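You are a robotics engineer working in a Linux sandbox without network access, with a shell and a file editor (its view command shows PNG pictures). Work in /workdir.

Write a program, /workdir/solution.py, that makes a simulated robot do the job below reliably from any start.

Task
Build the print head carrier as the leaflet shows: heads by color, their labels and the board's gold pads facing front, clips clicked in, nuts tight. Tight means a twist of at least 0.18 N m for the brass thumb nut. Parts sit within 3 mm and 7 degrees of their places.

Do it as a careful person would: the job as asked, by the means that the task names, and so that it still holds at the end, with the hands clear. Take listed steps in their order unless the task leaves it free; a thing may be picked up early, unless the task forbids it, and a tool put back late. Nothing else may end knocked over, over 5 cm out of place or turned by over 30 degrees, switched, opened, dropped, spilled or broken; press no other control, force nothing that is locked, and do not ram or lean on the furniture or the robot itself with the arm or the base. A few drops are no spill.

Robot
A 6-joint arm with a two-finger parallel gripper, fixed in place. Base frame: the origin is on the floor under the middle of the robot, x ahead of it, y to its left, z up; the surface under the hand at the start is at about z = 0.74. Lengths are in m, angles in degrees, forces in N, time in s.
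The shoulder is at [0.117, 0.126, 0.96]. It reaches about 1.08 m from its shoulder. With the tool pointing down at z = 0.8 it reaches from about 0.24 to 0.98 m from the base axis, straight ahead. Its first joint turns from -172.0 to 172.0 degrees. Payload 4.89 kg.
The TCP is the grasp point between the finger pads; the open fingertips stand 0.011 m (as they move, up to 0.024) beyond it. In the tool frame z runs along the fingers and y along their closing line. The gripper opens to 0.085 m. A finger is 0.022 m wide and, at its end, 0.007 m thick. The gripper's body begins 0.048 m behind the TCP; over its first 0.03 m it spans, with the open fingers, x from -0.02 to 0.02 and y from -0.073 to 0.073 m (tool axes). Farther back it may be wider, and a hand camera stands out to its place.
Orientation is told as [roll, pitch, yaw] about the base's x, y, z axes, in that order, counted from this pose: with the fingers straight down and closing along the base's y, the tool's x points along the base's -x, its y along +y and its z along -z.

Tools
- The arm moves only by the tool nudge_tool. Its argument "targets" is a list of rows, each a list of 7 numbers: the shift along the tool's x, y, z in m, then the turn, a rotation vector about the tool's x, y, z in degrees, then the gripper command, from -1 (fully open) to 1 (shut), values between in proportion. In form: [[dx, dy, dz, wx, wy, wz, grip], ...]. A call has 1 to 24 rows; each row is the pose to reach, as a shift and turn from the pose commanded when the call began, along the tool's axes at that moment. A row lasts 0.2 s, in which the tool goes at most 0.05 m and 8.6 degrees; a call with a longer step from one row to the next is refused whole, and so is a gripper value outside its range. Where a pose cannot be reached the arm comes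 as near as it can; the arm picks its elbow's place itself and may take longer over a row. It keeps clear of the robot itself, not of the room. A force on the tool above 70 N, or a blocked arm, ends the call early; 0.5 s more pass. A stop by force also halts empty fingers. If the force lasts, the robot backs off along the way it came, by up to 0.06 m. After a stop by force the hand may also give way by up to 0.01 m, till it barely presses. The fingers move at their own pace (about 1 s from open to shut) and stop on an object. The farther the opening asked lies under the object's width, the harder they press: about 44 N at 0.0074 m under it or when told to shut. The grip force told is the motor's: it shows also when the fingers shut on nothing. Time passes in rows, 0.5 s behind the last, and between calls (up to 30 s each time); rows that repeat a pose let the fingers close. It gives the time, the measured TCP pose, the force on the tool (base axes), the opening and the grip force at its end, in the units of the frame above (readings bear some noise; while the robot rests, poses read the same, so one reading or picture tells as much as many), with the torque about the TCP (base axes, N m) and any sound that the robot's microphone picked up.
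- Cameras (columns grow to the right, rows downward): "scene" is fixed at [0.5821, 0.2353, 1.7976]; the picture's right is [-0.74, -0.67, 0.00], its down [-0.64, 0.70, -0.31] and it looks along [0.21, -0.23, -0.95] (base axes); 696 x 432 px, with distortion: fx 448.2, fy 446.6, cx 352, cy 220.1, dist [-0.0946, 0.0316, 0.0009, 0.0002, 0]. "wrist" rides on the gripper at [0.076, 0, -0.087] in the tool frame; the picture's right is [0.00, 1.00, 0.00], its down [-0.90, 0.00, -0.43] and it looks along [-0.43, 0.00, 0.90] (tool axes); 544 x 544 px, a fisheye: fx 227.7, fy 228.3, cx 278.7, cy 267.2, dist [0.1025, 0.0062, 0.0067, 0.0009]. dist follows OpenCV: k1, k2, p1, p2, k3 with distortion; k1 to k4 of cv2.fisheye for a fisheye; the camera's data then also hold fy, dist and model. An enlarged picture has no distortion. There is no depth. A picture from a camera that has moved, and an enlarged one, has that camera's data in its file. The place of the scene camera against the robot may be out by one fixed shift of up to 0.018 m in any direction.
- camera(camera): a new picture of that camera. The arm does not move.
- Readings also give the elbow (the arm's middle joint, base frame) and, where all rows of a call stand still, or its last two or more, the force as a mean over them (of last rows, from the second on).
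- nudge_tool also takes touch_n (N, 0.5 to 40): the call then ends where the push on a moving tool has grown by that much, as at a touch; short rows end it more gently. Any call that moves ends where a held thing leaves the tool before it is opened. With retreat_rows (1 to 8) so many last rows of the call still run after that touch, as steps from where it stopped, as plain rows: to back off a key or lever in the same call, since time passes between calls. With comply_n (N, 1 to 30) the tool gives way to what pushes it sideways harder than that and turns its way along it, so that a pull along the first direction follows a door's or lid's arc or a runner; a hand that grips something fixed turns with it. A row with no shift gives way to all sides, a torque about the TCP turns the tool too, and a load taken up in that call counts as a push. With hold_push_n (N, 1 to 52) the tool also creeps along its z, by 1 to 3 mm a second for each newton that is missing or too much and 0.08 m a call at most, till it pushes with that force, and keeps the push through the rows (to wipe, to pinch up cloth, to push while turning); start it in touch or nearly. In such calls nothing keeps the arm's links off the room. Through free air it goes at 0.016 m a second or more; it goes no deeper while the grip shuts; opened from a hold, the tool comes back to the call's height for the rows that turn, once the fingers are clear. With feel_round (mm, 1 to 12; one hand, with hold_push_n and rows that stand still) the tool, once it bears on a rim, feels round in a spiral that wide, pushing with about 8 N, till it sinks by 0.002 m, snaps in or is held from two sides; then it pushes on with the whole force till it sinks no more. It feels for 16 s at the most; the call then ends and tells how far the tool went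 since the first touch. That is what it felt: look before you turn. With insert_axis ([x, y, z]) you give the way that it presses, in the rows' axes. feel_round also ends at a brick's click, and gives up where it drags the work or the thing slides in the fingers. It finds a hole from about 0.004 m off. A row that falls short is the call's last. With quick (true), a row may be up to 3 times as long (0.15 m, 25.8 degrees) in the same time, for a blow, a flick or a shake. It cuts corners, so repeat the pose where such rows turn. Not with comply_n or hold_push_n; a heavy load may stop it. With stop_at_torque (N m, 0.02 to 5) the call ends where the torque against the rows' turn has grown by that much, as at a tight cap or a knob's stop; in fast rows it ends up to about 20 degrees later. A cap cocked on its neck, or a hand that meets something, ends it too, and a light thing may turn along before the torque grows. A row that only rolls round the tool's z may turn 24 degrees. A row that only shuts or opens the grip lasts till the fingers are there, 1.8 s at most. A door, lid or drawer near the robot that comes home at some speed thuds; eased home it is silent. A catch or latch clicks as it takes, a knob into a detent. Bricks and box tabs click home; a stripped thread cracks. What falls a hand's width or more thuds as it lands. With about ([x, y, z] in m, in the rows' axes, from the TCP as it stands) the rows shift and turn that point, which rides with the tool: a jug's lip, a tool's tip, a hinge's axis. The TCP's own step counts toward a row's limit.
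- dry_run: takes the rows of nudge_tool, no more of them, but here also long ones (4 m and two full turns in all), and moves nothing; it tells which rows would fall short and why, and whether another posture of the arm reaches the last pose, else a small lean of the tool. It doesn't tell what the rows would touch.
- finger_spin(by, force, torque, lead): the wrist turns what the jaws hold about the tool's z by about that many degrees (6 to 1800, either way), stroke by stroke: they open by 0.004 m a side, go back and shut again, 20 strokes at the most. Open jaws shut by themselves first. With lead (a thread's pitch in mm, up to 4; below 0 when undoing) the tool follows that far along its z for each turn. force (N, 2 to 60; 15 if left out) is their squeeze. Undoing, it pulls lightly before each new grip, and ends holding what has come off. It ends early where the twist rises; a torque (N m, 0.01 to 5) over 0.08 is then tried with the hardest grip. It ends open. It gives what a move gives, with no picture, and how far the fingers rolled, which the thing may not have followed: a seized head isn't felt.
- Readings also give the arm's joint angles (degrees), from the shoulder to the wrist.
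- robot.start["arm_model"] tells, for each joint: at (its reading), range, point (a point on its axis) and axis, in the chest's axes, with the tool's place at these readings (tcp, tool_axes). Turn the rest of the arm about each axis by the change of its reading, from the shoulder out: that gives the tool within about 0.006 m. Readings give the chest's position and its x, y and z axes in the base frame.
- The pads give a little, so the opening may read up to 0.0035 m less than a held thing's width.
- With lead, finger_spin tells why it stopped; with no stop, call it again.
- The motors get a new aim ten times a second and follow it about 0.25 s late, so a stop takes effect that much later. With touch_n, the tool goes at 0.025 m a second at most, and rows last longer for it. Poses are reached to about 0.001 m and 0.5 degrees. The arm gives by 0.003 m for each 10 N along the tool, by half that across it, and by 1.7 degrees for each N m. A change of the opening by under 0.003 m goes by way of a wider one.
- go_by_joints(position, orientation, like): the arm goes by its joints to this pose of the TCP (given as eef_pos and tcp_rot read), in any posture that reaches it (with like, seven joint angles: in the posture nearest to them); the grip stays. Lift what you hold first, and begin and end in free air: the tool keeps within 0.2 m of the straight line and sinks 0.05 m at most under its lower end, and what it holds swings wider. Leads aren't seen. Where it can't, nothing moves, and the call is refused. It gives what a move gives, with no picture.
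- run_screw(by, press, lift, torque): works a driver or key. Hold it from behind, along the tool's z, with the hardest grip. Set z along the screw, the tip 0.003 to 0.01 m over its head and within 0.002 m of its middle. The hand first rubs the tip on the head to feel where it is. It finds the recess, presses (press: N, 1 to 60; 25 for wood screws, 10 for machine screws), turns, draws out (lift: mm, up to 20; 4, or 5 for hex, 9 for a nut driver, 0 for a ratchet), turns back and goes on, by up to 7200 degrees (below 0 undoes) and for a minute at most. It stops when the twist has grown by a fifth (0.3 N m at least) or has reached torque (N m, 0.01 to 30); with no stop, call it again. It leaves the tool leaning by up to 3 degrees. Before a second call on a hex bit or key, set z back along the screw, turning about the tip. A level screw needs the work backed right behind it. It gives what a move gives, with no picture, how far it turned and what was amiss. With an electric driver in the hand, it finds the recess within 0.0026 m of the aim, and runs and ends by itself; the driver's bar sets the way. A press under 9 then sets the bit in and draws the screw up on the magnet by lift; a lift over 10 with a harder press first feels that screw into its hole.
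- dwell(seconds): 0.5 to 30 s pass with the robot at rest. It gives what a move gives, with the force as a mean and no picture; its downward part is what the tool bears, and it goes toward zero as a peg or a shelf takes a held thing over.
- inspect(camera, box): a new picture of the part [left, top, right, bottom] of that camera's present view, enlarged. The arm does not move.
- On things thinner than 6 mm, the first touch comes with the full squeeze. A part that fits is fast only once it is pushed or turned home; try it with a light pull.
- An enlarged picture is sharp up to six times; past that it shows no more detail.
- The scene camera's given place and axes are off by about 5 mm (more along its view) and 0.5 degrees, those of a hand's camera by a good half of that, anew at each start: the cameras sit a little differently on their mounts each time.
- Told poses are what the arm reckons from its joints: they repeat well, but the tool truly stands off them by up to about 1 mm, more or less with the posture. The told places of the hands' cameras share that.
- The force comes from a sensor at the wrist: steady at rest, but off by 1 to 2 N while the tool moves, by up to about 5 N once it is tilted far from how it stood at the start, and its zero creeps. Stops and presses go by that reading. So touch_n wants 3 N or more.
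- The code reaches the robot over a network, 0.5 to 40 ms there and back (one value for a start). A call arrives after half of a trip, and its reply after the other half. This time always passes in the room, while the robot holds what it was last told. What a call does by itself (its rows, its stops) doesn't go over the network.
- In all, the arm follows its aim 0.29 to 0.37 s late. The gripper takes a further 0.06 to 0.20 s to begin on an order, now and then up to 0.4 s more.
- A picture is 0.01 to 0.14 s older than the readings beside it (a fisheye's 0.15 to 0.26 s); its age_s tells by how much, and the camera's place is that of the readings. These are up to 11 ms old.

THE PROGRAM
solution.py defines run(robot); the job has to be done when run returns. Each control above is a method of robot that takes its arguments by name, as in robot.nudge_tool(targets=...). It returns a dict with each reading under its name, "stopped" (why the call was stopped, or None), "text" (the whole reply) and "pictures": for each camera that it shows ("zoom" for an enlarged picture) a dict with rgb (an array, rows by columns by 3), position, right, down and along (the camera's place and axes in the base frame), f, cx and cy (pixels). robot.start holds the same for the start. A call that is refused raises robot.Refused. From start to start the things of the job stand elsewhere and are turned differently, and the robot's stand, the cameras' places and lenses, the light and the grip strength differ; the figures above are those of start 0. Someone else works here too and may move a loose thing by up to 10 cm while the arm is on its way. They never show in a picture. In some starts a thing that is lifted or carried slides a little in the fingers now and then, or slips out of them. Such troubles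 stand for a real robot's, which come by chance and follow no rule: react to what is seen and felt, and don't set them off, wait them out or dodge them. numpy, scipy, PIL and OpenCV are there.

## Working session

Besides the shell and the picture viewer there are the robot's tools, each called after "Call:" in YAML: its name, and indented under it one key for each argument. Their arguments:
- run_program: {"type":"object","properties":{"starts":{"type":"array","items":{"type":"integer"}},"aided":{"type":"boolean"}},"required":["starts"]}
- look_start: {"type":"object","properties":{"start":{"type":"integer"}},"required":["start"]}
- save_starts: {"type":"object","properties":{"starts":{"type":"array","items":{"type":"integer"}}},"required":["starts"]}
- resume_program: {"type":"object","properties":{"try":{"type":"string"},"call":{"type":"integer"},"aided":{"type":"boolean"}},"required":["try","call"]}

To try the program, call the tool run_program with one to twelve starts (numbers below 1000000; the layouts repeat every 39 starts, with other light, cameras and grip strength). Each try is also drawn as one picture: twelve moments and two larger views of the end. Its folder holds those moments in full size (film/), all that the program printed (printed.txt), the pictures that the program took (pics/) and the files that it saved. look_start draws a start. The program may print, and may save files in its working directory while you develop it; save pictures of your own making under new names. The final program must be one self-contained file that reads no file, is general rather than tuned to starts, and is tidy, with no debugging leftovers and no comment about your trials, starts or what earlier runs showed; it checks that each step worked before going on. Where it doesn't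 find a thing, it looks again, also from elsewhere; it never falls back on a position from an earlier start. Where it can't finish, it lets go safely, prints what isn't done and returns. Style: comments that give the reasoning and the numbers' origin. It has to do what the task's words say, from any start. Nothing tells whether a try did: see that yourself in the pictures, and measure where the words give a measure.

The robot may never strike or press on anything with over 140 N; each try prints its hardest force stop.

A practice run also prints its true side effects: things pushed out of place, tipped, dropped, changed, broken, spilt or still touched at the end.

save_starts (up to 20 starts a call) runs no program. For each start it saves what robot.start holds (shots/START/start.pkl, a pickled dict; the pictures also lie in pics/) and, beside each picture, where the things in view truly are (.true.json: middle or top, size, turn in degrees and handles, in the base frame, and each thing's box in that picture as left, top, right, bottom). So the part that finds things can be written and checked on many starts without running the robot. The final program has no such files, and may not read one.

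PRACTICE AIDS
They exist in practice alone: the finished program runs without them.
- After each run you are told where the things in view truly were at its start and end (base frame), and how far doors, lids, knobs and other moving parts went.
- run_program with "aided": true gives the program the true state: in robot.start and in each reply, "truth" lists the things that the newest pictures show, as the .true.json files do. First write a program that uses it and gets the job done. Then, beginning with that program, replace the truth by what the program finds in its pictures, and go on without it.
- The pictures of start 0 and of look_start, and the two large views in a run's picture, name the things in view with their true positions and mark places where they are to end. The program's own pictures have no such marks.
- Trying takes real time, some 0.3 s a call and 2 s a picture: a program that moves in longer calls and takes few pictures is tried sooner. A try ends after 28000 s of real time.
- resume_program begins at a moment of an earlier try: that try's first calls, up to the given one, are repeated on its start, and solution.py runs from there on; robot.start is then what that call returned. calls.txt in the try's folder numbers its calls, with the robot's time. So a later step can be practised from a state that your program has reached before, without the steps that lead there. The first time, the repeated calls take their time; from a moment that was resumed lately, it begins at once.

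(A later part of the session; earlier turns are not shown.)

View /workdir/dev/m.png

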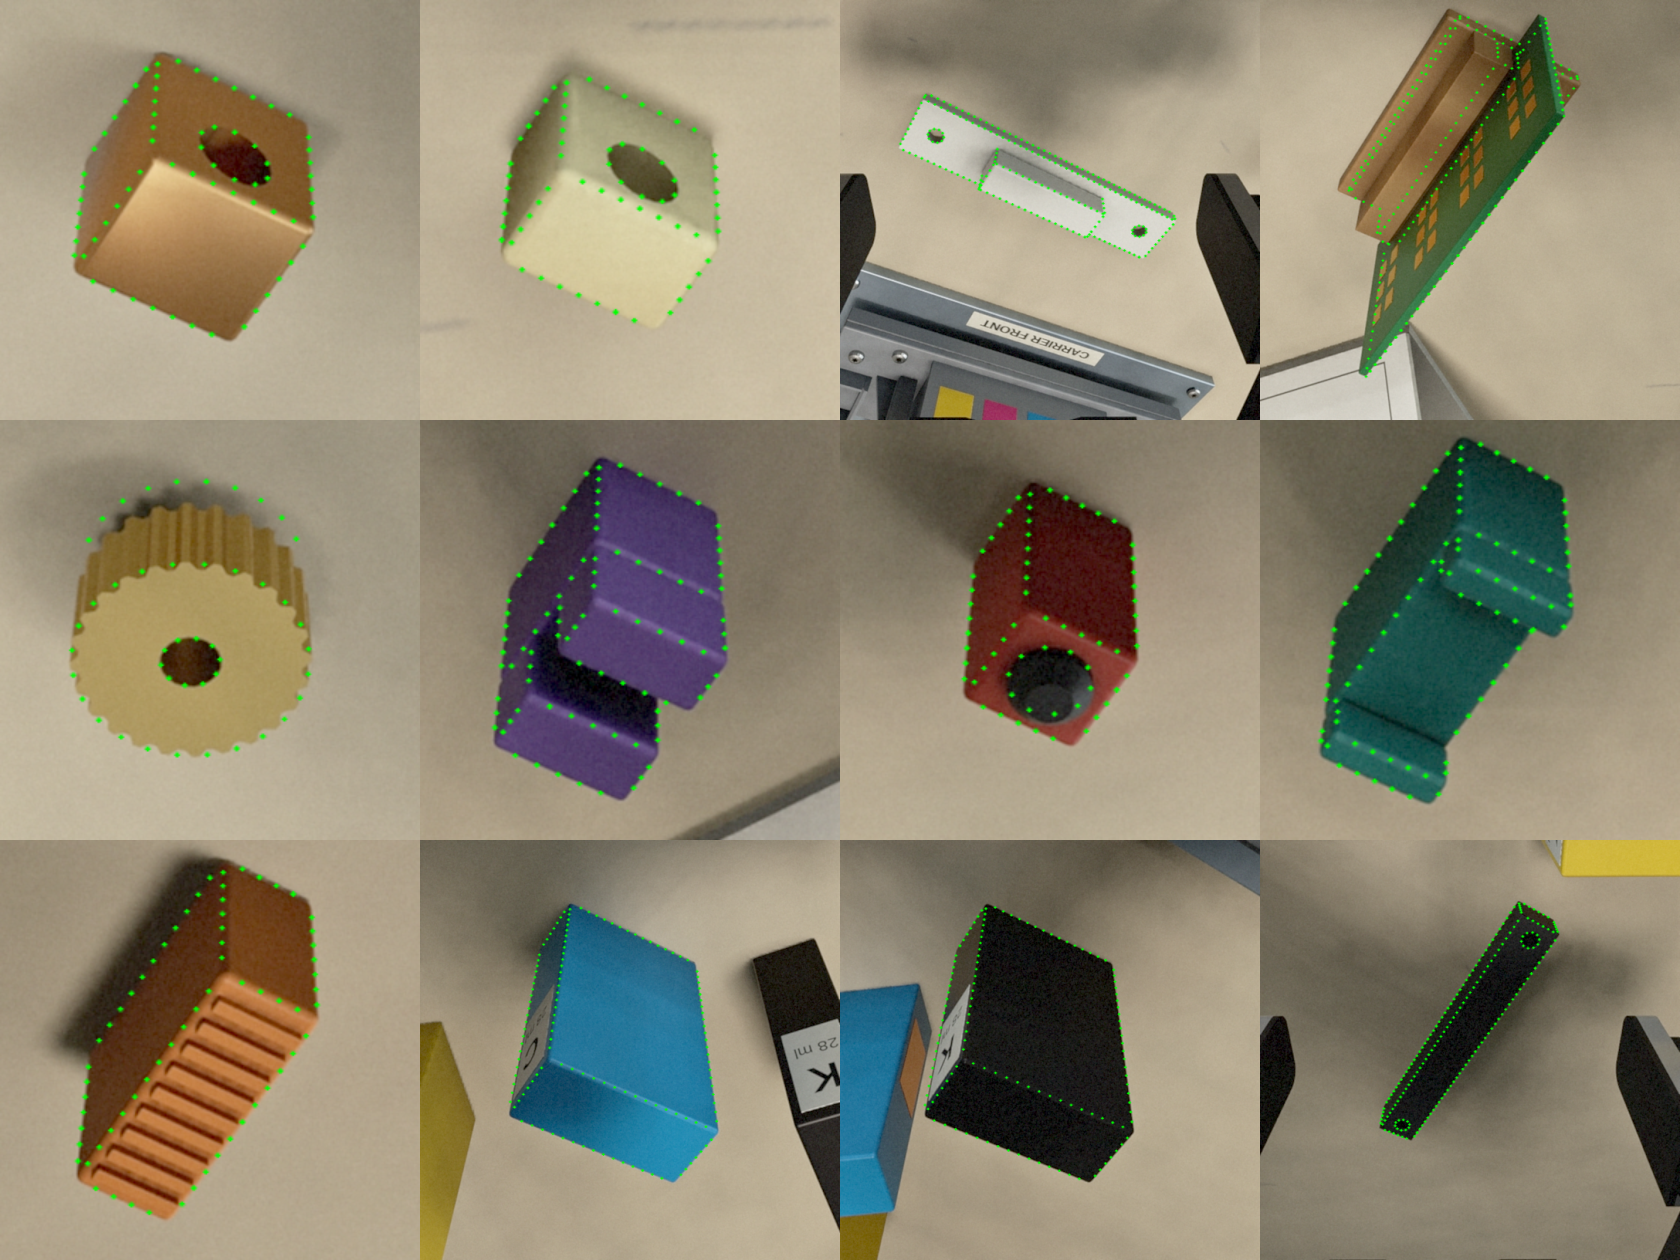

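```bash
cd /workdir; ls -la . src dev runs; cat src/10_geometry.py
```

```text
.:
total 40
drwxr-xr-x  8 agent agent 4096 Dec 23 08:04 .
drwxr-xr-x 22 root  root  4096 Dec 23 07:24 ..
drwxr-xr-x  2 agent agent 4096 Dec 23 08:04 dev
drwxr-xr-x  2 agent agent 4096 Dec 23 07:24 pics
drwxr-xr-x  8 agent agent 4096 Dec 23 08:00 runs
drwxr-xr-x 22 agent agent 4096 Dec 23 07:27 shots
-rw-r--r--  1 agent agent 3997 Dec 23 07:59 solution.py
drwxr-xr-x  2 agent agent 4096 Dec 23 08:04 src
drwxr-xr-x  3 agent agent 4096 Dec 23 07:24 start0

dev:
total 13224
drwxr-xr-x 2 agent agent    4096 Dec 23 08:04 .
drwxr-xr-x 8 agent agent    4096 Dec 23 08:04 ..
-rw-r--r-- 1 agent agent     282 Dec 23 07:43 ba0.pkl
-rw-r--r-- 1 agent agent    2203 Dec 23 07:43 ba0.py
-rw-r--r-- 1 agent agent    2302 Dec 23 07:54 cfit.pkl
-rw-r--r-- 1 agent agent    6208 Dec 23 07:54 cfit.py
-rw-r--r-- 1 agent agent    2225 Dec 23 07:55 cfit2.pkl
-rw-r--r-- 1 agent agent    2954 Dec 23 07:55 cfit2.py
-rw-r--r-- 1 agent agent    2225 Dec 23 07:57 cfit3.pkl
-rw-r--r-- 1 agent agent    2448 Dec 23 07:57 cfit3.py
-rw-r--r-- 1 agent agent     609 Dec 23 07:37 e1.py
-rw-r--r-- 1 agent agent     864 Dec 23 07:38 e2.py
-rw-r--r-- 1 agent agent    1898 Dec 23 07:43 e3.py
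-rw-r--r-- 1 agent agent    1246 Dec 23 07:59 e4.py
-rw-r--r-- 1 agent agent    2751 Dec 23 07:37 lib0.py
-rw-r--r-- 1 agent agent 2641728 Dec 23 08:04 m.png
-rw-r--r-- 1 agent agent 2502462 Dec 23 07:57 m0.png
-rw-r--r-- 1 agent agent 2196045 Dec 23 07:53 m1.png
-rw-r--r-- 1 agent agent 6099281 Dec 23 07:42 m2.png
-rw-r--r-- 1 agent agent     306 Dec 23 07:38 mont.py
-rw-r--r-- 1 agent agent    1233 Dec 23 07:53 ortho.py
-rw-r--r-- 1 agent agent    5167 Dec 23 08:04 pfit.py
-rw-r--r-- 1 agent agent     674 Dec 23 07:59 t1.py
-rw-r--r-- 1 agent agent    1139 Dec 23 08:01 t2.py
-rw-r--r-- 1 agent agent    1791 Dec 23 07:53 tri.py

runs:
total 32
drwxr-xr-x 8 agent agent 4096 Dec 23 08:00 .
drwxr-xr-x 8 agent agent 4096 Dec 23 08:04 ..
drwxr-xr-x 3 agent agent 4096 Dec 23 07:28 002_start1
drwxr-xr-x 4 agent agent 4096 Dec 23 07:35 003_start1
drwxr-xr-x 4 agent agent 4096 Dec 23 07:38 004_start1
drwxr-xr-x 4 agent agent 4096 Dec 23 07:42 005_start5
drwxr-xr-x 4 agent agent 4096 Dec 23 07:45 006_start1
drwxr-xr-x 4 agent agent 4096 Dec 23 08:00 007_start1

src:
total 32
drwxr-xr-x 2 agent agent 4096 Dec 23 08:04 .
drwxr-xr-x 8 agent agent 4096 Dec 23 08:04 ..
-rw-r--r-- 1 agent agent 7545 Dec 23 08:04 10_geometry.py
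-rw-r--r-- 1 agent agent 7457 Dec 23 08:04 30_arm.py
-rw-r--r-- 1 agent agent 6176 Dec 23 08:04 40_sight.py
import itertools

import cv2
import numpy as np
from scipy.ndimage import gaussian_filter1d
from scipy.spatial.transform import Rotation

# ---------------------------------------------------------------------------
# Geometry. Lengths are in mm, angles in degrees, poses are 4 x 4 matrices.
# ---------------------------------------------------------------------------

X, Y, Z = np.eye(3)
TABLE = 740.0  # height of the bench top, from the task


def pose(axes=np.eye(3), place=(0, 0, 0)):
    result = np.eye(4)
    result[:3, :3], result[:3, 3] = axes, place
    return result


def shift(*place):
    return pose(place=np.ravel(place))


def turn(axis, angle):
    return pose(Rotation.from_rotvec(axis * float(angle), degrees=True).as_matrix())


def twist(six):
    """The pose given by a shift and a rotation vector."""
    return pose(Rotation.from_rotvec(six[3:], degrees=True).as_matrix(), six[:3])


def untwist(frame):
    return np.r_[frame[:3, 3], Rotation.from_matrix(frame[:3, :3]).as_rotvec(degrees=True)]


def inv(frame):
    return pose(frame[:3, :3].T, -frame[:3, :3].T @ frame[:3, 3])


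def moved(frame, points):
    return np.asarray(points, float) @ frame[:3, :3].T + frame[:3, 3]


def norm(vector):
    return np.linalg.norm(vector, axis=-1)


def unit(vector):
    return vector / np.maximum(norm(vector), 1e-9)[..., None]


def apart(a, b):
    """Distance and angle between two poses."""
    six = untwist(inv(a) @ b)
    return norm(six[:3]), norm(six[3:])


def heading(frame):
    return np.degrees(np.arctan2(frame[1, 0], frame[0, 0]))


def on_table(x, y, yaw):
    return shift(x, y, TABLE) @ turn(Z, yaw)


def corners(box):
    """The corners of a box given as (x0, x1, y0, y1, z0, z1)."""
    return np.array(list(itertools.product(box[0:2], box[2:4], box[4:6])), float)


class Solid:
    """A set of boxes in space, for tests of room and of sight."""

    def __init__(self, middle, axes, half):
        self.middle, self.axes, self.half = middle, axes, half

    @staticmethod
    def of(boxes, frame=np.eye(4)):
        boxes = np.array(boxes, float).reshape(-1, 3, 2)
        return Solid(moved(frame, boxes.mean(2)), np.tile(frame[:3, :3], (len(boxes), 1, 1)),
                     abs(boxes[:, :, 1] - boxes[:, :, 0]) / 2)

    @staticmethod
    def join(solids):
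        solids = [Solid.of([])] + list(solids)
        return Solid(*(np.concatenate([getattr(s, key) for s in solids])
                       for key in ("middle", "axes", "half")))

    def gap(self, other, most=30.0):
        """Room between two solids by separating axes, up to `most`; below 0 they overlap."""
        offset = other.middle[None] - self.middle[:, None]
        i, j = np.nonzero(norm(offset) - norm(self.half)[:, None] - norm(other.half)[None] < most)
        if not len(i):
            return most
        a, b = self.axes[i].transpose(0, 2, 1), other.axes[j].transpose(0, 2, 1)
        ways = np.concatenate([a, b, np.cross(a[:, :, None], b[:, None]).reshape(-1, 9, 3)], 1)
        ways = unit(np.where(norm(ways)[..., None] > 1e-3, ways, a[:, :1]))
        room = (abs(ways @ offset[i, j][..., None])
                - abs(ways @ self.axes[i]) @ self.half[i][..., None]
                - abs(ways @ other.axes[j]) @ other.half[j][..., None])
        return min(most, room.max(1).min())

    def hides(self, eye, points, margin=0.3):
        """Which points are hidden from the eye; the margin keeps a box off its own edges."""
        hidden = np.zeros(len(points), bool)
        for middle, axes, half in zip(self.middle, self.axes, self.half - margin):
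            start = (points - middle) @ axes
            way = (eye - points) @ axes + 1e-9
            low, high = (-half - start) / way, (half - start) / way
            enter, leave = np.minimum(low, high).max(1), np.maximum(low, high).min(1)
            hidden |= (enter < leave) & (leave > 0) & (enter < 1)
        return hidden


class Shape:
    """A rigid thing: boxes that take up room, and short pieces of edge that show in pictures."""

    def __init__(self, piece=4.0):
        self.piece, self.boxes, self.rows = piece, [], []

    def line(self, a, b, face, other=None, radius=0.0):
        """An edge between two faces with these normals, or a marking on one face."""
        a, b = np.array(a, float), np.array(b, float)
        trim = min(radius + 0.7, norm(b - a) / 4) / norm(b - a)  # corners blur: leave them out
        cuts = np.linspace(trim, 1 - trim, 1 + max(1, round(norm(b - a) / self.piece)))
        for s, t in zip(cuts, cuts[1:]):
            self.rows.append(np.r_[a + s * (b - a), a + t * (b - a), face,
                                   face if other is None else other, radius])
        return self

    def ring(self, points, face):
        for a, b in zip(points, np.roll(points, -1, 0)):
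            self.line(a, b, face)
        return self

    def circle(self, middle, axis, radius, rim=False):
        """A hole's mouth or, with `rim`, the end of a cylinder."""
        across = np.roll(axis, 1)
        angles = np.linspace(0, 2 * np.pi, 25 if rim else 11)
        out = np.outer(np.cos(angles), across) + np.outer(np.sin(angles), np.cross(axis, across))
        ends = middle + out * radius / np.cos(angles[1] / 2) ** (2 / 3)  # chords straddle the arc
        for k in range(len(angles) - 1):
            side = unit(out[k] + out[k + 1]) if rim else axis
            self.rows.append(np.r_[ends[k], ends[k + 1], axis, side, 0])
        return self

    def block(self, *box):
        self.boxes.append(box)
        return self

    def box(self, *box, radius=0.6, foot=True):
        """A box with rounded edges; without `foot` its lower edges don't show."""
        limits = np.sort(np.reshape(box, (3, 2)), axis=1)
        for along, (s, t) in itertools.product(range(3), itertools.product((0, 1), repeat=2)):
            i, j = (along + 1) % 3, (along + 2) % 3
            ends = np.zeros((2, 3))
            ends[:, along], ends[:, i], ends[:, j] = limits[along], limits[i, s], limits[j, t]
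            if foot or ends[:, 2].max() > limits[2, 0]:
                self.line(*ends, np.eye(3)[i] * (2 * s - 1), np.eye(3)[j] * (2 * t - 1), radius)
        return self.block(*limits.ravel())

    def done(self):
        self.rows, self.solid = np.array(self.rows), Solid.of(self.boxes)
        self.points = np.concatenate([corners(box) for box in self.boxes])
        self.low, self.high = self.points.min(0), self.points.max(0)
        self.size, self.middle = self.high - self.low, (self.high + self.low) / 2
        return self

    def at(self, frame):
        return Solid.of(self.boxes, frame)

    def seen_from(self, eye):
        """The ends of the edge pieces that face the eye, and which of them are outline.

        A rounded edge shows as outline where the line of sight grazes it, else at its middle.
        """
        ends, first, second, radius = np.split(self.rows, [6, 9, 12], axis=1)
        ends = ends.reshape(-1, 2, 3)
        sight = unit(eye - ends.mean(1))
        facing = np.c_[(sight * first).sum(1), (sight * second).sum(1)]
        outline = (facing.max(1) > 0) & (facing.min(1) <= 0)
        graze = unit(np.cross(ends[:, 1] - ends[:, 0], sight))
        graze *= np.sign((graze * (first + second)).sum(1))[:, None]
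        out = np.where(outline[:, None], graze, unit(first + second))
        shown = (facing.max(1) > 0.05) & ~self.solid.hides(eye, ends.mean(1))
        ends = ends + (radius * (out - first - second))[:, None]
        return ends[shown], outline[shown]
```

```bash
cd /workdir; cat src/30_arm.py; cat src/40_sight.py
```

```text
# ---------------------------------------------------------------------------
# The arm and its hand
# ---------------------------------------------------------------------------

DOWN = pose(np.diag([-1.0, 1.0, -1.0]))  # the tool at roll = pitch = yaw = 0
FULL_OPENING = 85.0
# The hand camera's nominal place and axes (right, down, along) in the tool frame.
MOUNT = pose(np.array([Y, unit(np.array([-0.9027, 0, -0.4303])),
                       unit(np.array([-0.4303, 0, 0.9027]))]).T, (76.4, 0, -86.2))


def tool_pose(place, yaw, lean=0.0):
    """The tool at this place; a lean above 0 swings the fingers away from the camera's side."""
    return shift(place) @ turn(Z, yaw) @ turn(Y, -lean) @ DOWN


def fingertip(opening):
    """How far the fingertips stand beyond the TCP: they move on an arc (from side views)."""
    return np.interp(opening, [0, 21, 34, 55, 70, 85], [24.5, 24.2, 23.3, 20.5, 16.7, 11.0])


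def hand_boxes(opening):
    """The hand in the tool frame (from side views): pads first, then links, body, camera, plug."""
    y, tip = opening / 2, fingertip(opening)
    finger = [(-11, 11, y, y + 7.3, tip - 37.5, tip),
              (-8, 8, y + 7, y + 14, tip - 43, tip - 7),
              (-15, 15, y, min(y + 37, 76), tip - 55, tip - 41),
              (-19, 19, y / 2, min(y + 49, 76), tip - 72, tip - 55),
              (-20, 20, 0, min(y + 63, 76), tip - 115, tip - 72)]
    return ([(a, b, s * c, s * d, e, f) for a, b, c, d, e, f in finger for s in (1, -1)]
            + [(-40, 40, -40, 40, -190, -86), (60, 102, -16, 16, -130, -80),
               (-56, -30, -16, 16, -140, -80)])


class Kinematics:
    """Closed-form kinematics of the arm in its elbow-up posture, sized from arm_model."""

    def __init__(self, start):
        model = start["arm_model"]
        point, axis = 1000 * np.array(model["point"]), np.array(model["axis"])
        self.base = 1000 * np.array(start["chest position"]) + point[0]
        self.upper = norm(np.cross(point[3] - point[1], axis[1]))
        self.fore = norm(np.cross(point[4] - point[3], axis[1]))
        self.aside = (point[5] - point[0]) @ axis[1]
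        self.link = abs((point[6] - point[5]) @ axis[5])
        self.tool = (1000 * np.array(model["tcp"]) - point[5]) @ axis[6]
        self.roll_limit = model["range"][6][1] - 3

    def wrist(self, place, way):
        """For a TCP and tool axis: the last joints' crossing, the arm plane's normal, axis 5."""
        cross = place - self.tool * way
        x, y, _ = cross - self.base
        swing = np.arctan2(y, x) - np.arcsin(min(1.0, self.aside / np.hypot(x, y)))
        normal = np.array([-np.sin(swing), np.cos(swing), 0])
        return cross, normal, unit(np.cross(way, normal))

    def roll(self, tool):
        """The last joint's angle."""
        way = tool[:3, 2]
        fifth = self.wrist(tool[:3, 3], way)[2]
        return np.degrees(np.arctan2(tool[:3, 1] @ fifth, tool[:3, 1] @ np.cross(fifth, way)))

    def pose_of(self, place, way, roll):
        fifth = self.wrist(place, way)[2]
        return pose(np.c_[-fifth, np.cross(fifth, way), way], place) @ turn(Z, roll)

    def spare(self, tool):
        """How much reach is left at this pose; below 0 the arm can't take it."""
        cross, normal, fifth = self.wrist(tool[:3, 3], tool[:3, 2])
        span = norm(cross - self.link * fifth - self.aside * normal - self.base)
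        if abs(self.roll(tool)) > self.roll_limit or abs(tool[:3, 2] @ normal) > 0.85:
            return -100.0  # at the roll's stop, or near the wrist's singularity
        return min(self.upper + self.fore - span, span - 230)  # folded closer, it meets itself

    def links(self, tool):
        """The wrist's housings (about 90 mm across) and the forearm's end, as boxes."""
        way = tool[:3, 2]
        cross, normal, fifth = self.wrist(tool[:3, 3], way)
        second = pose(np.c_[fifth, np.cross(way, fifth), way], cross)
        first = pose(np.c_[fifth, normal, np.cross(fifth, normal)], cross - self.link * fifth)
        return Solid.join([Solid.of([(-55, 60, -45, 45, -45, 55)], second),
                           Solid.of([(-45, 45, -190, 60, -45, 45)], first)])

    def between(self, a, b, step, swing=8.0):
        """Poses from a to b on a straight line; the roll never passes through its stop."""
        rolls = self.roll(a), self.roll(b)
        tilt = np.degrees(norm(b[:3, 2] - a[:3, 2]))
        count = int(max(norm(b[:3, 3] - a[:3, 3]) / step, tilt / swing)) + 1
        while True:
            way = [self.pose_of(a[:3, 3] + s * (b[:3, 3] - a[:3, 3]),
                                unit(a[:3, 2] + s * (b[:3, 2] - a[:3, 2])),
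                                rolls[0] + s * (rolls[1] - rolls[0]))
                   for s in np.arange(count + 1) / count]
            worst = max(apart(p, q)[1] for p, q in zip(way, way[1:]))
            if worst <= swing:
                return way[1:]
            count = max(count + 1, int(count * worst / swing))


class Hand:
    """Drives the arm to poses in the base frame; nudge_tool itself only takes relative rows."""

    def __init__(self, robot):
        self.robot, self.arm = robot, Kinematics(robot.start)
        self.reply, self.grip = robot.start, FULL_OPENING
        self.aim = self.measured

    @property
    def measured(self):
        axes = Rotation.from_euler("xyz", self.reply["tcp_rot"], degrees=True).as_matrix()
        return pose(axes, 1000 * np.array(self.reply["eef_pos"])) @ DOWN

    @property
    def opening(self):
        return 1000 * self.reply["opening"]

    @property
    def force(self):
        return np.array(self.reply["contact_force"])

    def note(self, reply, aim=None):
        """Takes in a reply. Rows count from the aim, which a stop or a short row resets."""
        self.reply = reply
        if aim is None or reply["stopped"]:
            self.aim = self.measured
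            return reply
        distance, angle = apart(aim, self.measured)
        if norm(self.force) > 6:  # the arm gives under load, so its pose says little of the aim
            self.aim = aim
        elif distance > 2 or angle > 1:
            self.aim = self.measured
        else:  # readings and aim are both off by about 0.3 mm; a blend is better than either
            self.aim = aim @ twist(0.4 * untwist(inv(aim) @ self.measured))
        return reply

    def rows(self, poses, grip=None, **options):
        """Runs through the poses, a row each; tells whether nothing stopped the arm."""
        self.grip = self.grip if grip is None else grip
        command = float(np.clip(1 - 2 * self.grip / FULL_OPENING, -1, 1))
        for k in range(0, len(poses), 20):  # at most 24 rows and under half a turn a call
            part = poses[k:k + 20]
            targets = [[*map(float, untwist(inv(self.aim) @ p) / [1000, 1000, 1000, 1, 1, 1]),
                        command] for p in part]
            if self.note(self.robot.nudge_tool(targets=targets, **options), part[-1])["stopped"]:
                return False
        return True

    def go(self, *stations, step=42.0, grip=None, **options):
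        """Goes on straight lines through the stations and lets the arm settle."""
        poses = [self.aim]
        for station in stations:
            poses += self.arm.between(poses[-1], station, step)
        return self.rows(poses[1:] + poses[-1:], grip, **options)

        return self.rows([self.aim] * 2, opening)


# ---------------------------------------------------------------------------
# Pictures, and fitting shapes to their edges
# ---------------------------------------------------------------------------

class View:
    """An enlarged (hence undistorted) picture of the hand camera."""

    def __init__(self, picture, tool, opening):
        self.rgb, self.focal = picture["rgb"], picture["f"]
        self.centre = np.array([picture["cx"], picture["cy"]])
        axes = Rotation.from_matrix(np.c_[picture["right"], picture["down"], picture["along"]])
        self.told = pose(axes.as_matrix(), 1000 * np.array(picture["position"]))
        self.camera, self.tool, self.opening = self.told, tool, opening
        # The square root evens out the grain between light and shade.
        self.tone = cv2.GaussianBlur(16 * np.sqrt(self.rgb.astype(np.float32) + 4), (0, 0), 0.6)

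    @property
    def eye(self):
        return self.camera[:3, 3]

    def pixels(self, seen):
        """Pixels of points given in the camera's frame."""
        return self.focal * seen[..., :2] / np.maximum(seen[..., 2:], 1.0) + self.centre

    def project(self, points):
        return self.pixels(moved(inv(self.camera), points))

    def inside(self, pixels, margin=4):
        return ((pixels > margin) & (pixels < np.array(self.rgb.shape[1::-1]) - margin)).all(-1)

    def on_plane(self, pixels, height):
        rays = np.concatenate([(pixels - self.centre) / self.focal,
                               np.ones(np.shape(pixels)[:-1] + (1,))], -1) @ self.camera[:3, :3].T
        return self.eye + rays * ((height - self.eye[2]) / np.minimum(rays[..., 2:], -1e-3))

    def scale(self, point):
        """Pixels per mm at a point."""
        return self.focal / max(moved(inv(self.camera), point)[2], 1.0)

    def fingers(self):
        return Solid.of(hand_boxes(self.opening)[:10], self.tool)

    def edges(self, ends, reach):
        """For each piece (two pixels), the likeliest edge within `reach` pixels across it.

        Colours are averaged along the piece first, which brings faint edges out of the grain.
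        Gives the edge's pixel, the piece's normal and a weight from 0 to 1.
        """
        along = ends[:, 1] - ends[:, 0]
        normal = unit(np.c_[-along[:, 1], along[:, 0]])
        offsets = np.arange(-np.ceil(reach) - 2, np.ceil(reach) + 2.1, 0.5)
        grid = (ends[:, 0, None, None] + np.linspace(0, 1, 8)[:, None, None] * along[:, None, None]
                + offsets[:, None] * normal[:, None, None]).astype(np.float32)
        colours = cv2.remap(self.tone, grid.reshape(len(ends), -1, 2), None, cv2.INTER_LINEAR,
                            borderMode=cv2.BORDER_REPLICATE).reshape(len(ends), 8, -1, 3).mean(1)
        slope = 2 * norm(gaussian_filter1d(colours, 1.0, axis=1, order=1))
        peak = (slope >= np.roll(slope, 1, 1)) & (slope > np.roll(slope, -1, 1))
        # Beyond a clear contrast, nearness counts for more than strength.
        merit = (peak * np.minimum(slope, 12 + 0.1 * slope) * np.exp(-(offsets / reach) ** 2)
                 * (abs(offsets) <= reach))
        best, rows = np.clip(merit.argmax(1), 1, len(offsets) - 2), np.arange(len(ends))
        before, at, after = (slope[rows, best + k] for k in (-1, 0, 1))
        found = offsets[best] + 0.25 * (before - after) / np.minimum(before - 2 * at + after, -1e-6)
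        weight = (merit.max(1) > 0) * np.clip((at - 2) / 8, 0, 1)  # the grain's slope is about 2
        return ends.mean(1) + found[:, None] * normal, normal, weight


def fit(shape, views, place, spread, reaches, blockers=None, inner=0.4):
    """Fits a shape to the edges in the views, by Gauss-Newton steps with ever shorter reach.

    place(values, k) gives the shape's pose in the frame of camera k; the values start at 0 and
    are expected within `spread`. blockers[k] is what stands in the way, in that camera's frame.
    Edges inside the outline count by `inner`. Gives the values and the share of the outline
    that lies on an edge.
    """
    spread = np.array(spread, float)
    values, support = np.zeros(len(spread)), 0.0
    for reach in reaches:
        slopes, misses, weights, outlines = [], [], [], []
        for k, view in enumerate(views):
            frame = place(values, k)
            ends, outline = shape.seen_from(inv(frame)[:3, 3])
            seen = moved(frame, ends)
            pixels = view.pixels(seen)
            keep = view.inside(pixels).all(1) & (norm(pixels[:, 1] - pixels[:, 0]) > 1)
            if blockers:
                keep &= ~blockers[k].hides(np.zeros(3), seen.mean(1), -0.3)
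            if keep.sum() < 4:
                continue
            middle, scale = ends[keep].mean(1), view.focal / seen[keep, :, 2].mean()
            found, normal, weight = view.edges(pixels[keep], max(1.5, reach * scale))
            per_mm = max(scale, 2.0)  # coarser pictures can't place an edge any better

            def miss(trial):
                return ((view.pixels(moved(place(trial, k), middle)) - found) * normal).sum(1)

            now = miss(values)
            slopes.append(np.array([miss(values + 0.01 * e) - now
                                    for e in np.eye(len(values))]).T / 0.01 / per_mm)
            misses.append(now / per_mm)
            weights.append(weight)
            outlines.append(outline[keep])
        if not misses:
            return values, 0.0
        slope, miss_mm, weight, outline = map(np.concatenate, (slopes, misses, weights, outlines))
        step = np.zeros(len(values))
        for _ in range(6):  # Cauchy weights drop wrong matches; a good one is off by 0.25 mm
            left = miss_mm + slope @ step
            trust = (weight * np.where(outline, 1, inner) / 0.25 ** 2
                     / (1 + (left / (0.35 * reach)) ** 2))
            step = -np.linalg.solve((slope.T * trust) @ slope + np.diag(spread ** -2),
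                                    (slope.T * trust) @ miss_mm + values / spread ** 2)
        values = values + step
        hit = (abs(miss_mm + slope @ step) < 0.4) * np.minimum(2 * weight, 1)
        support = hit[outline].sum() / max(outline.sum(), 8)
    return values, support
```

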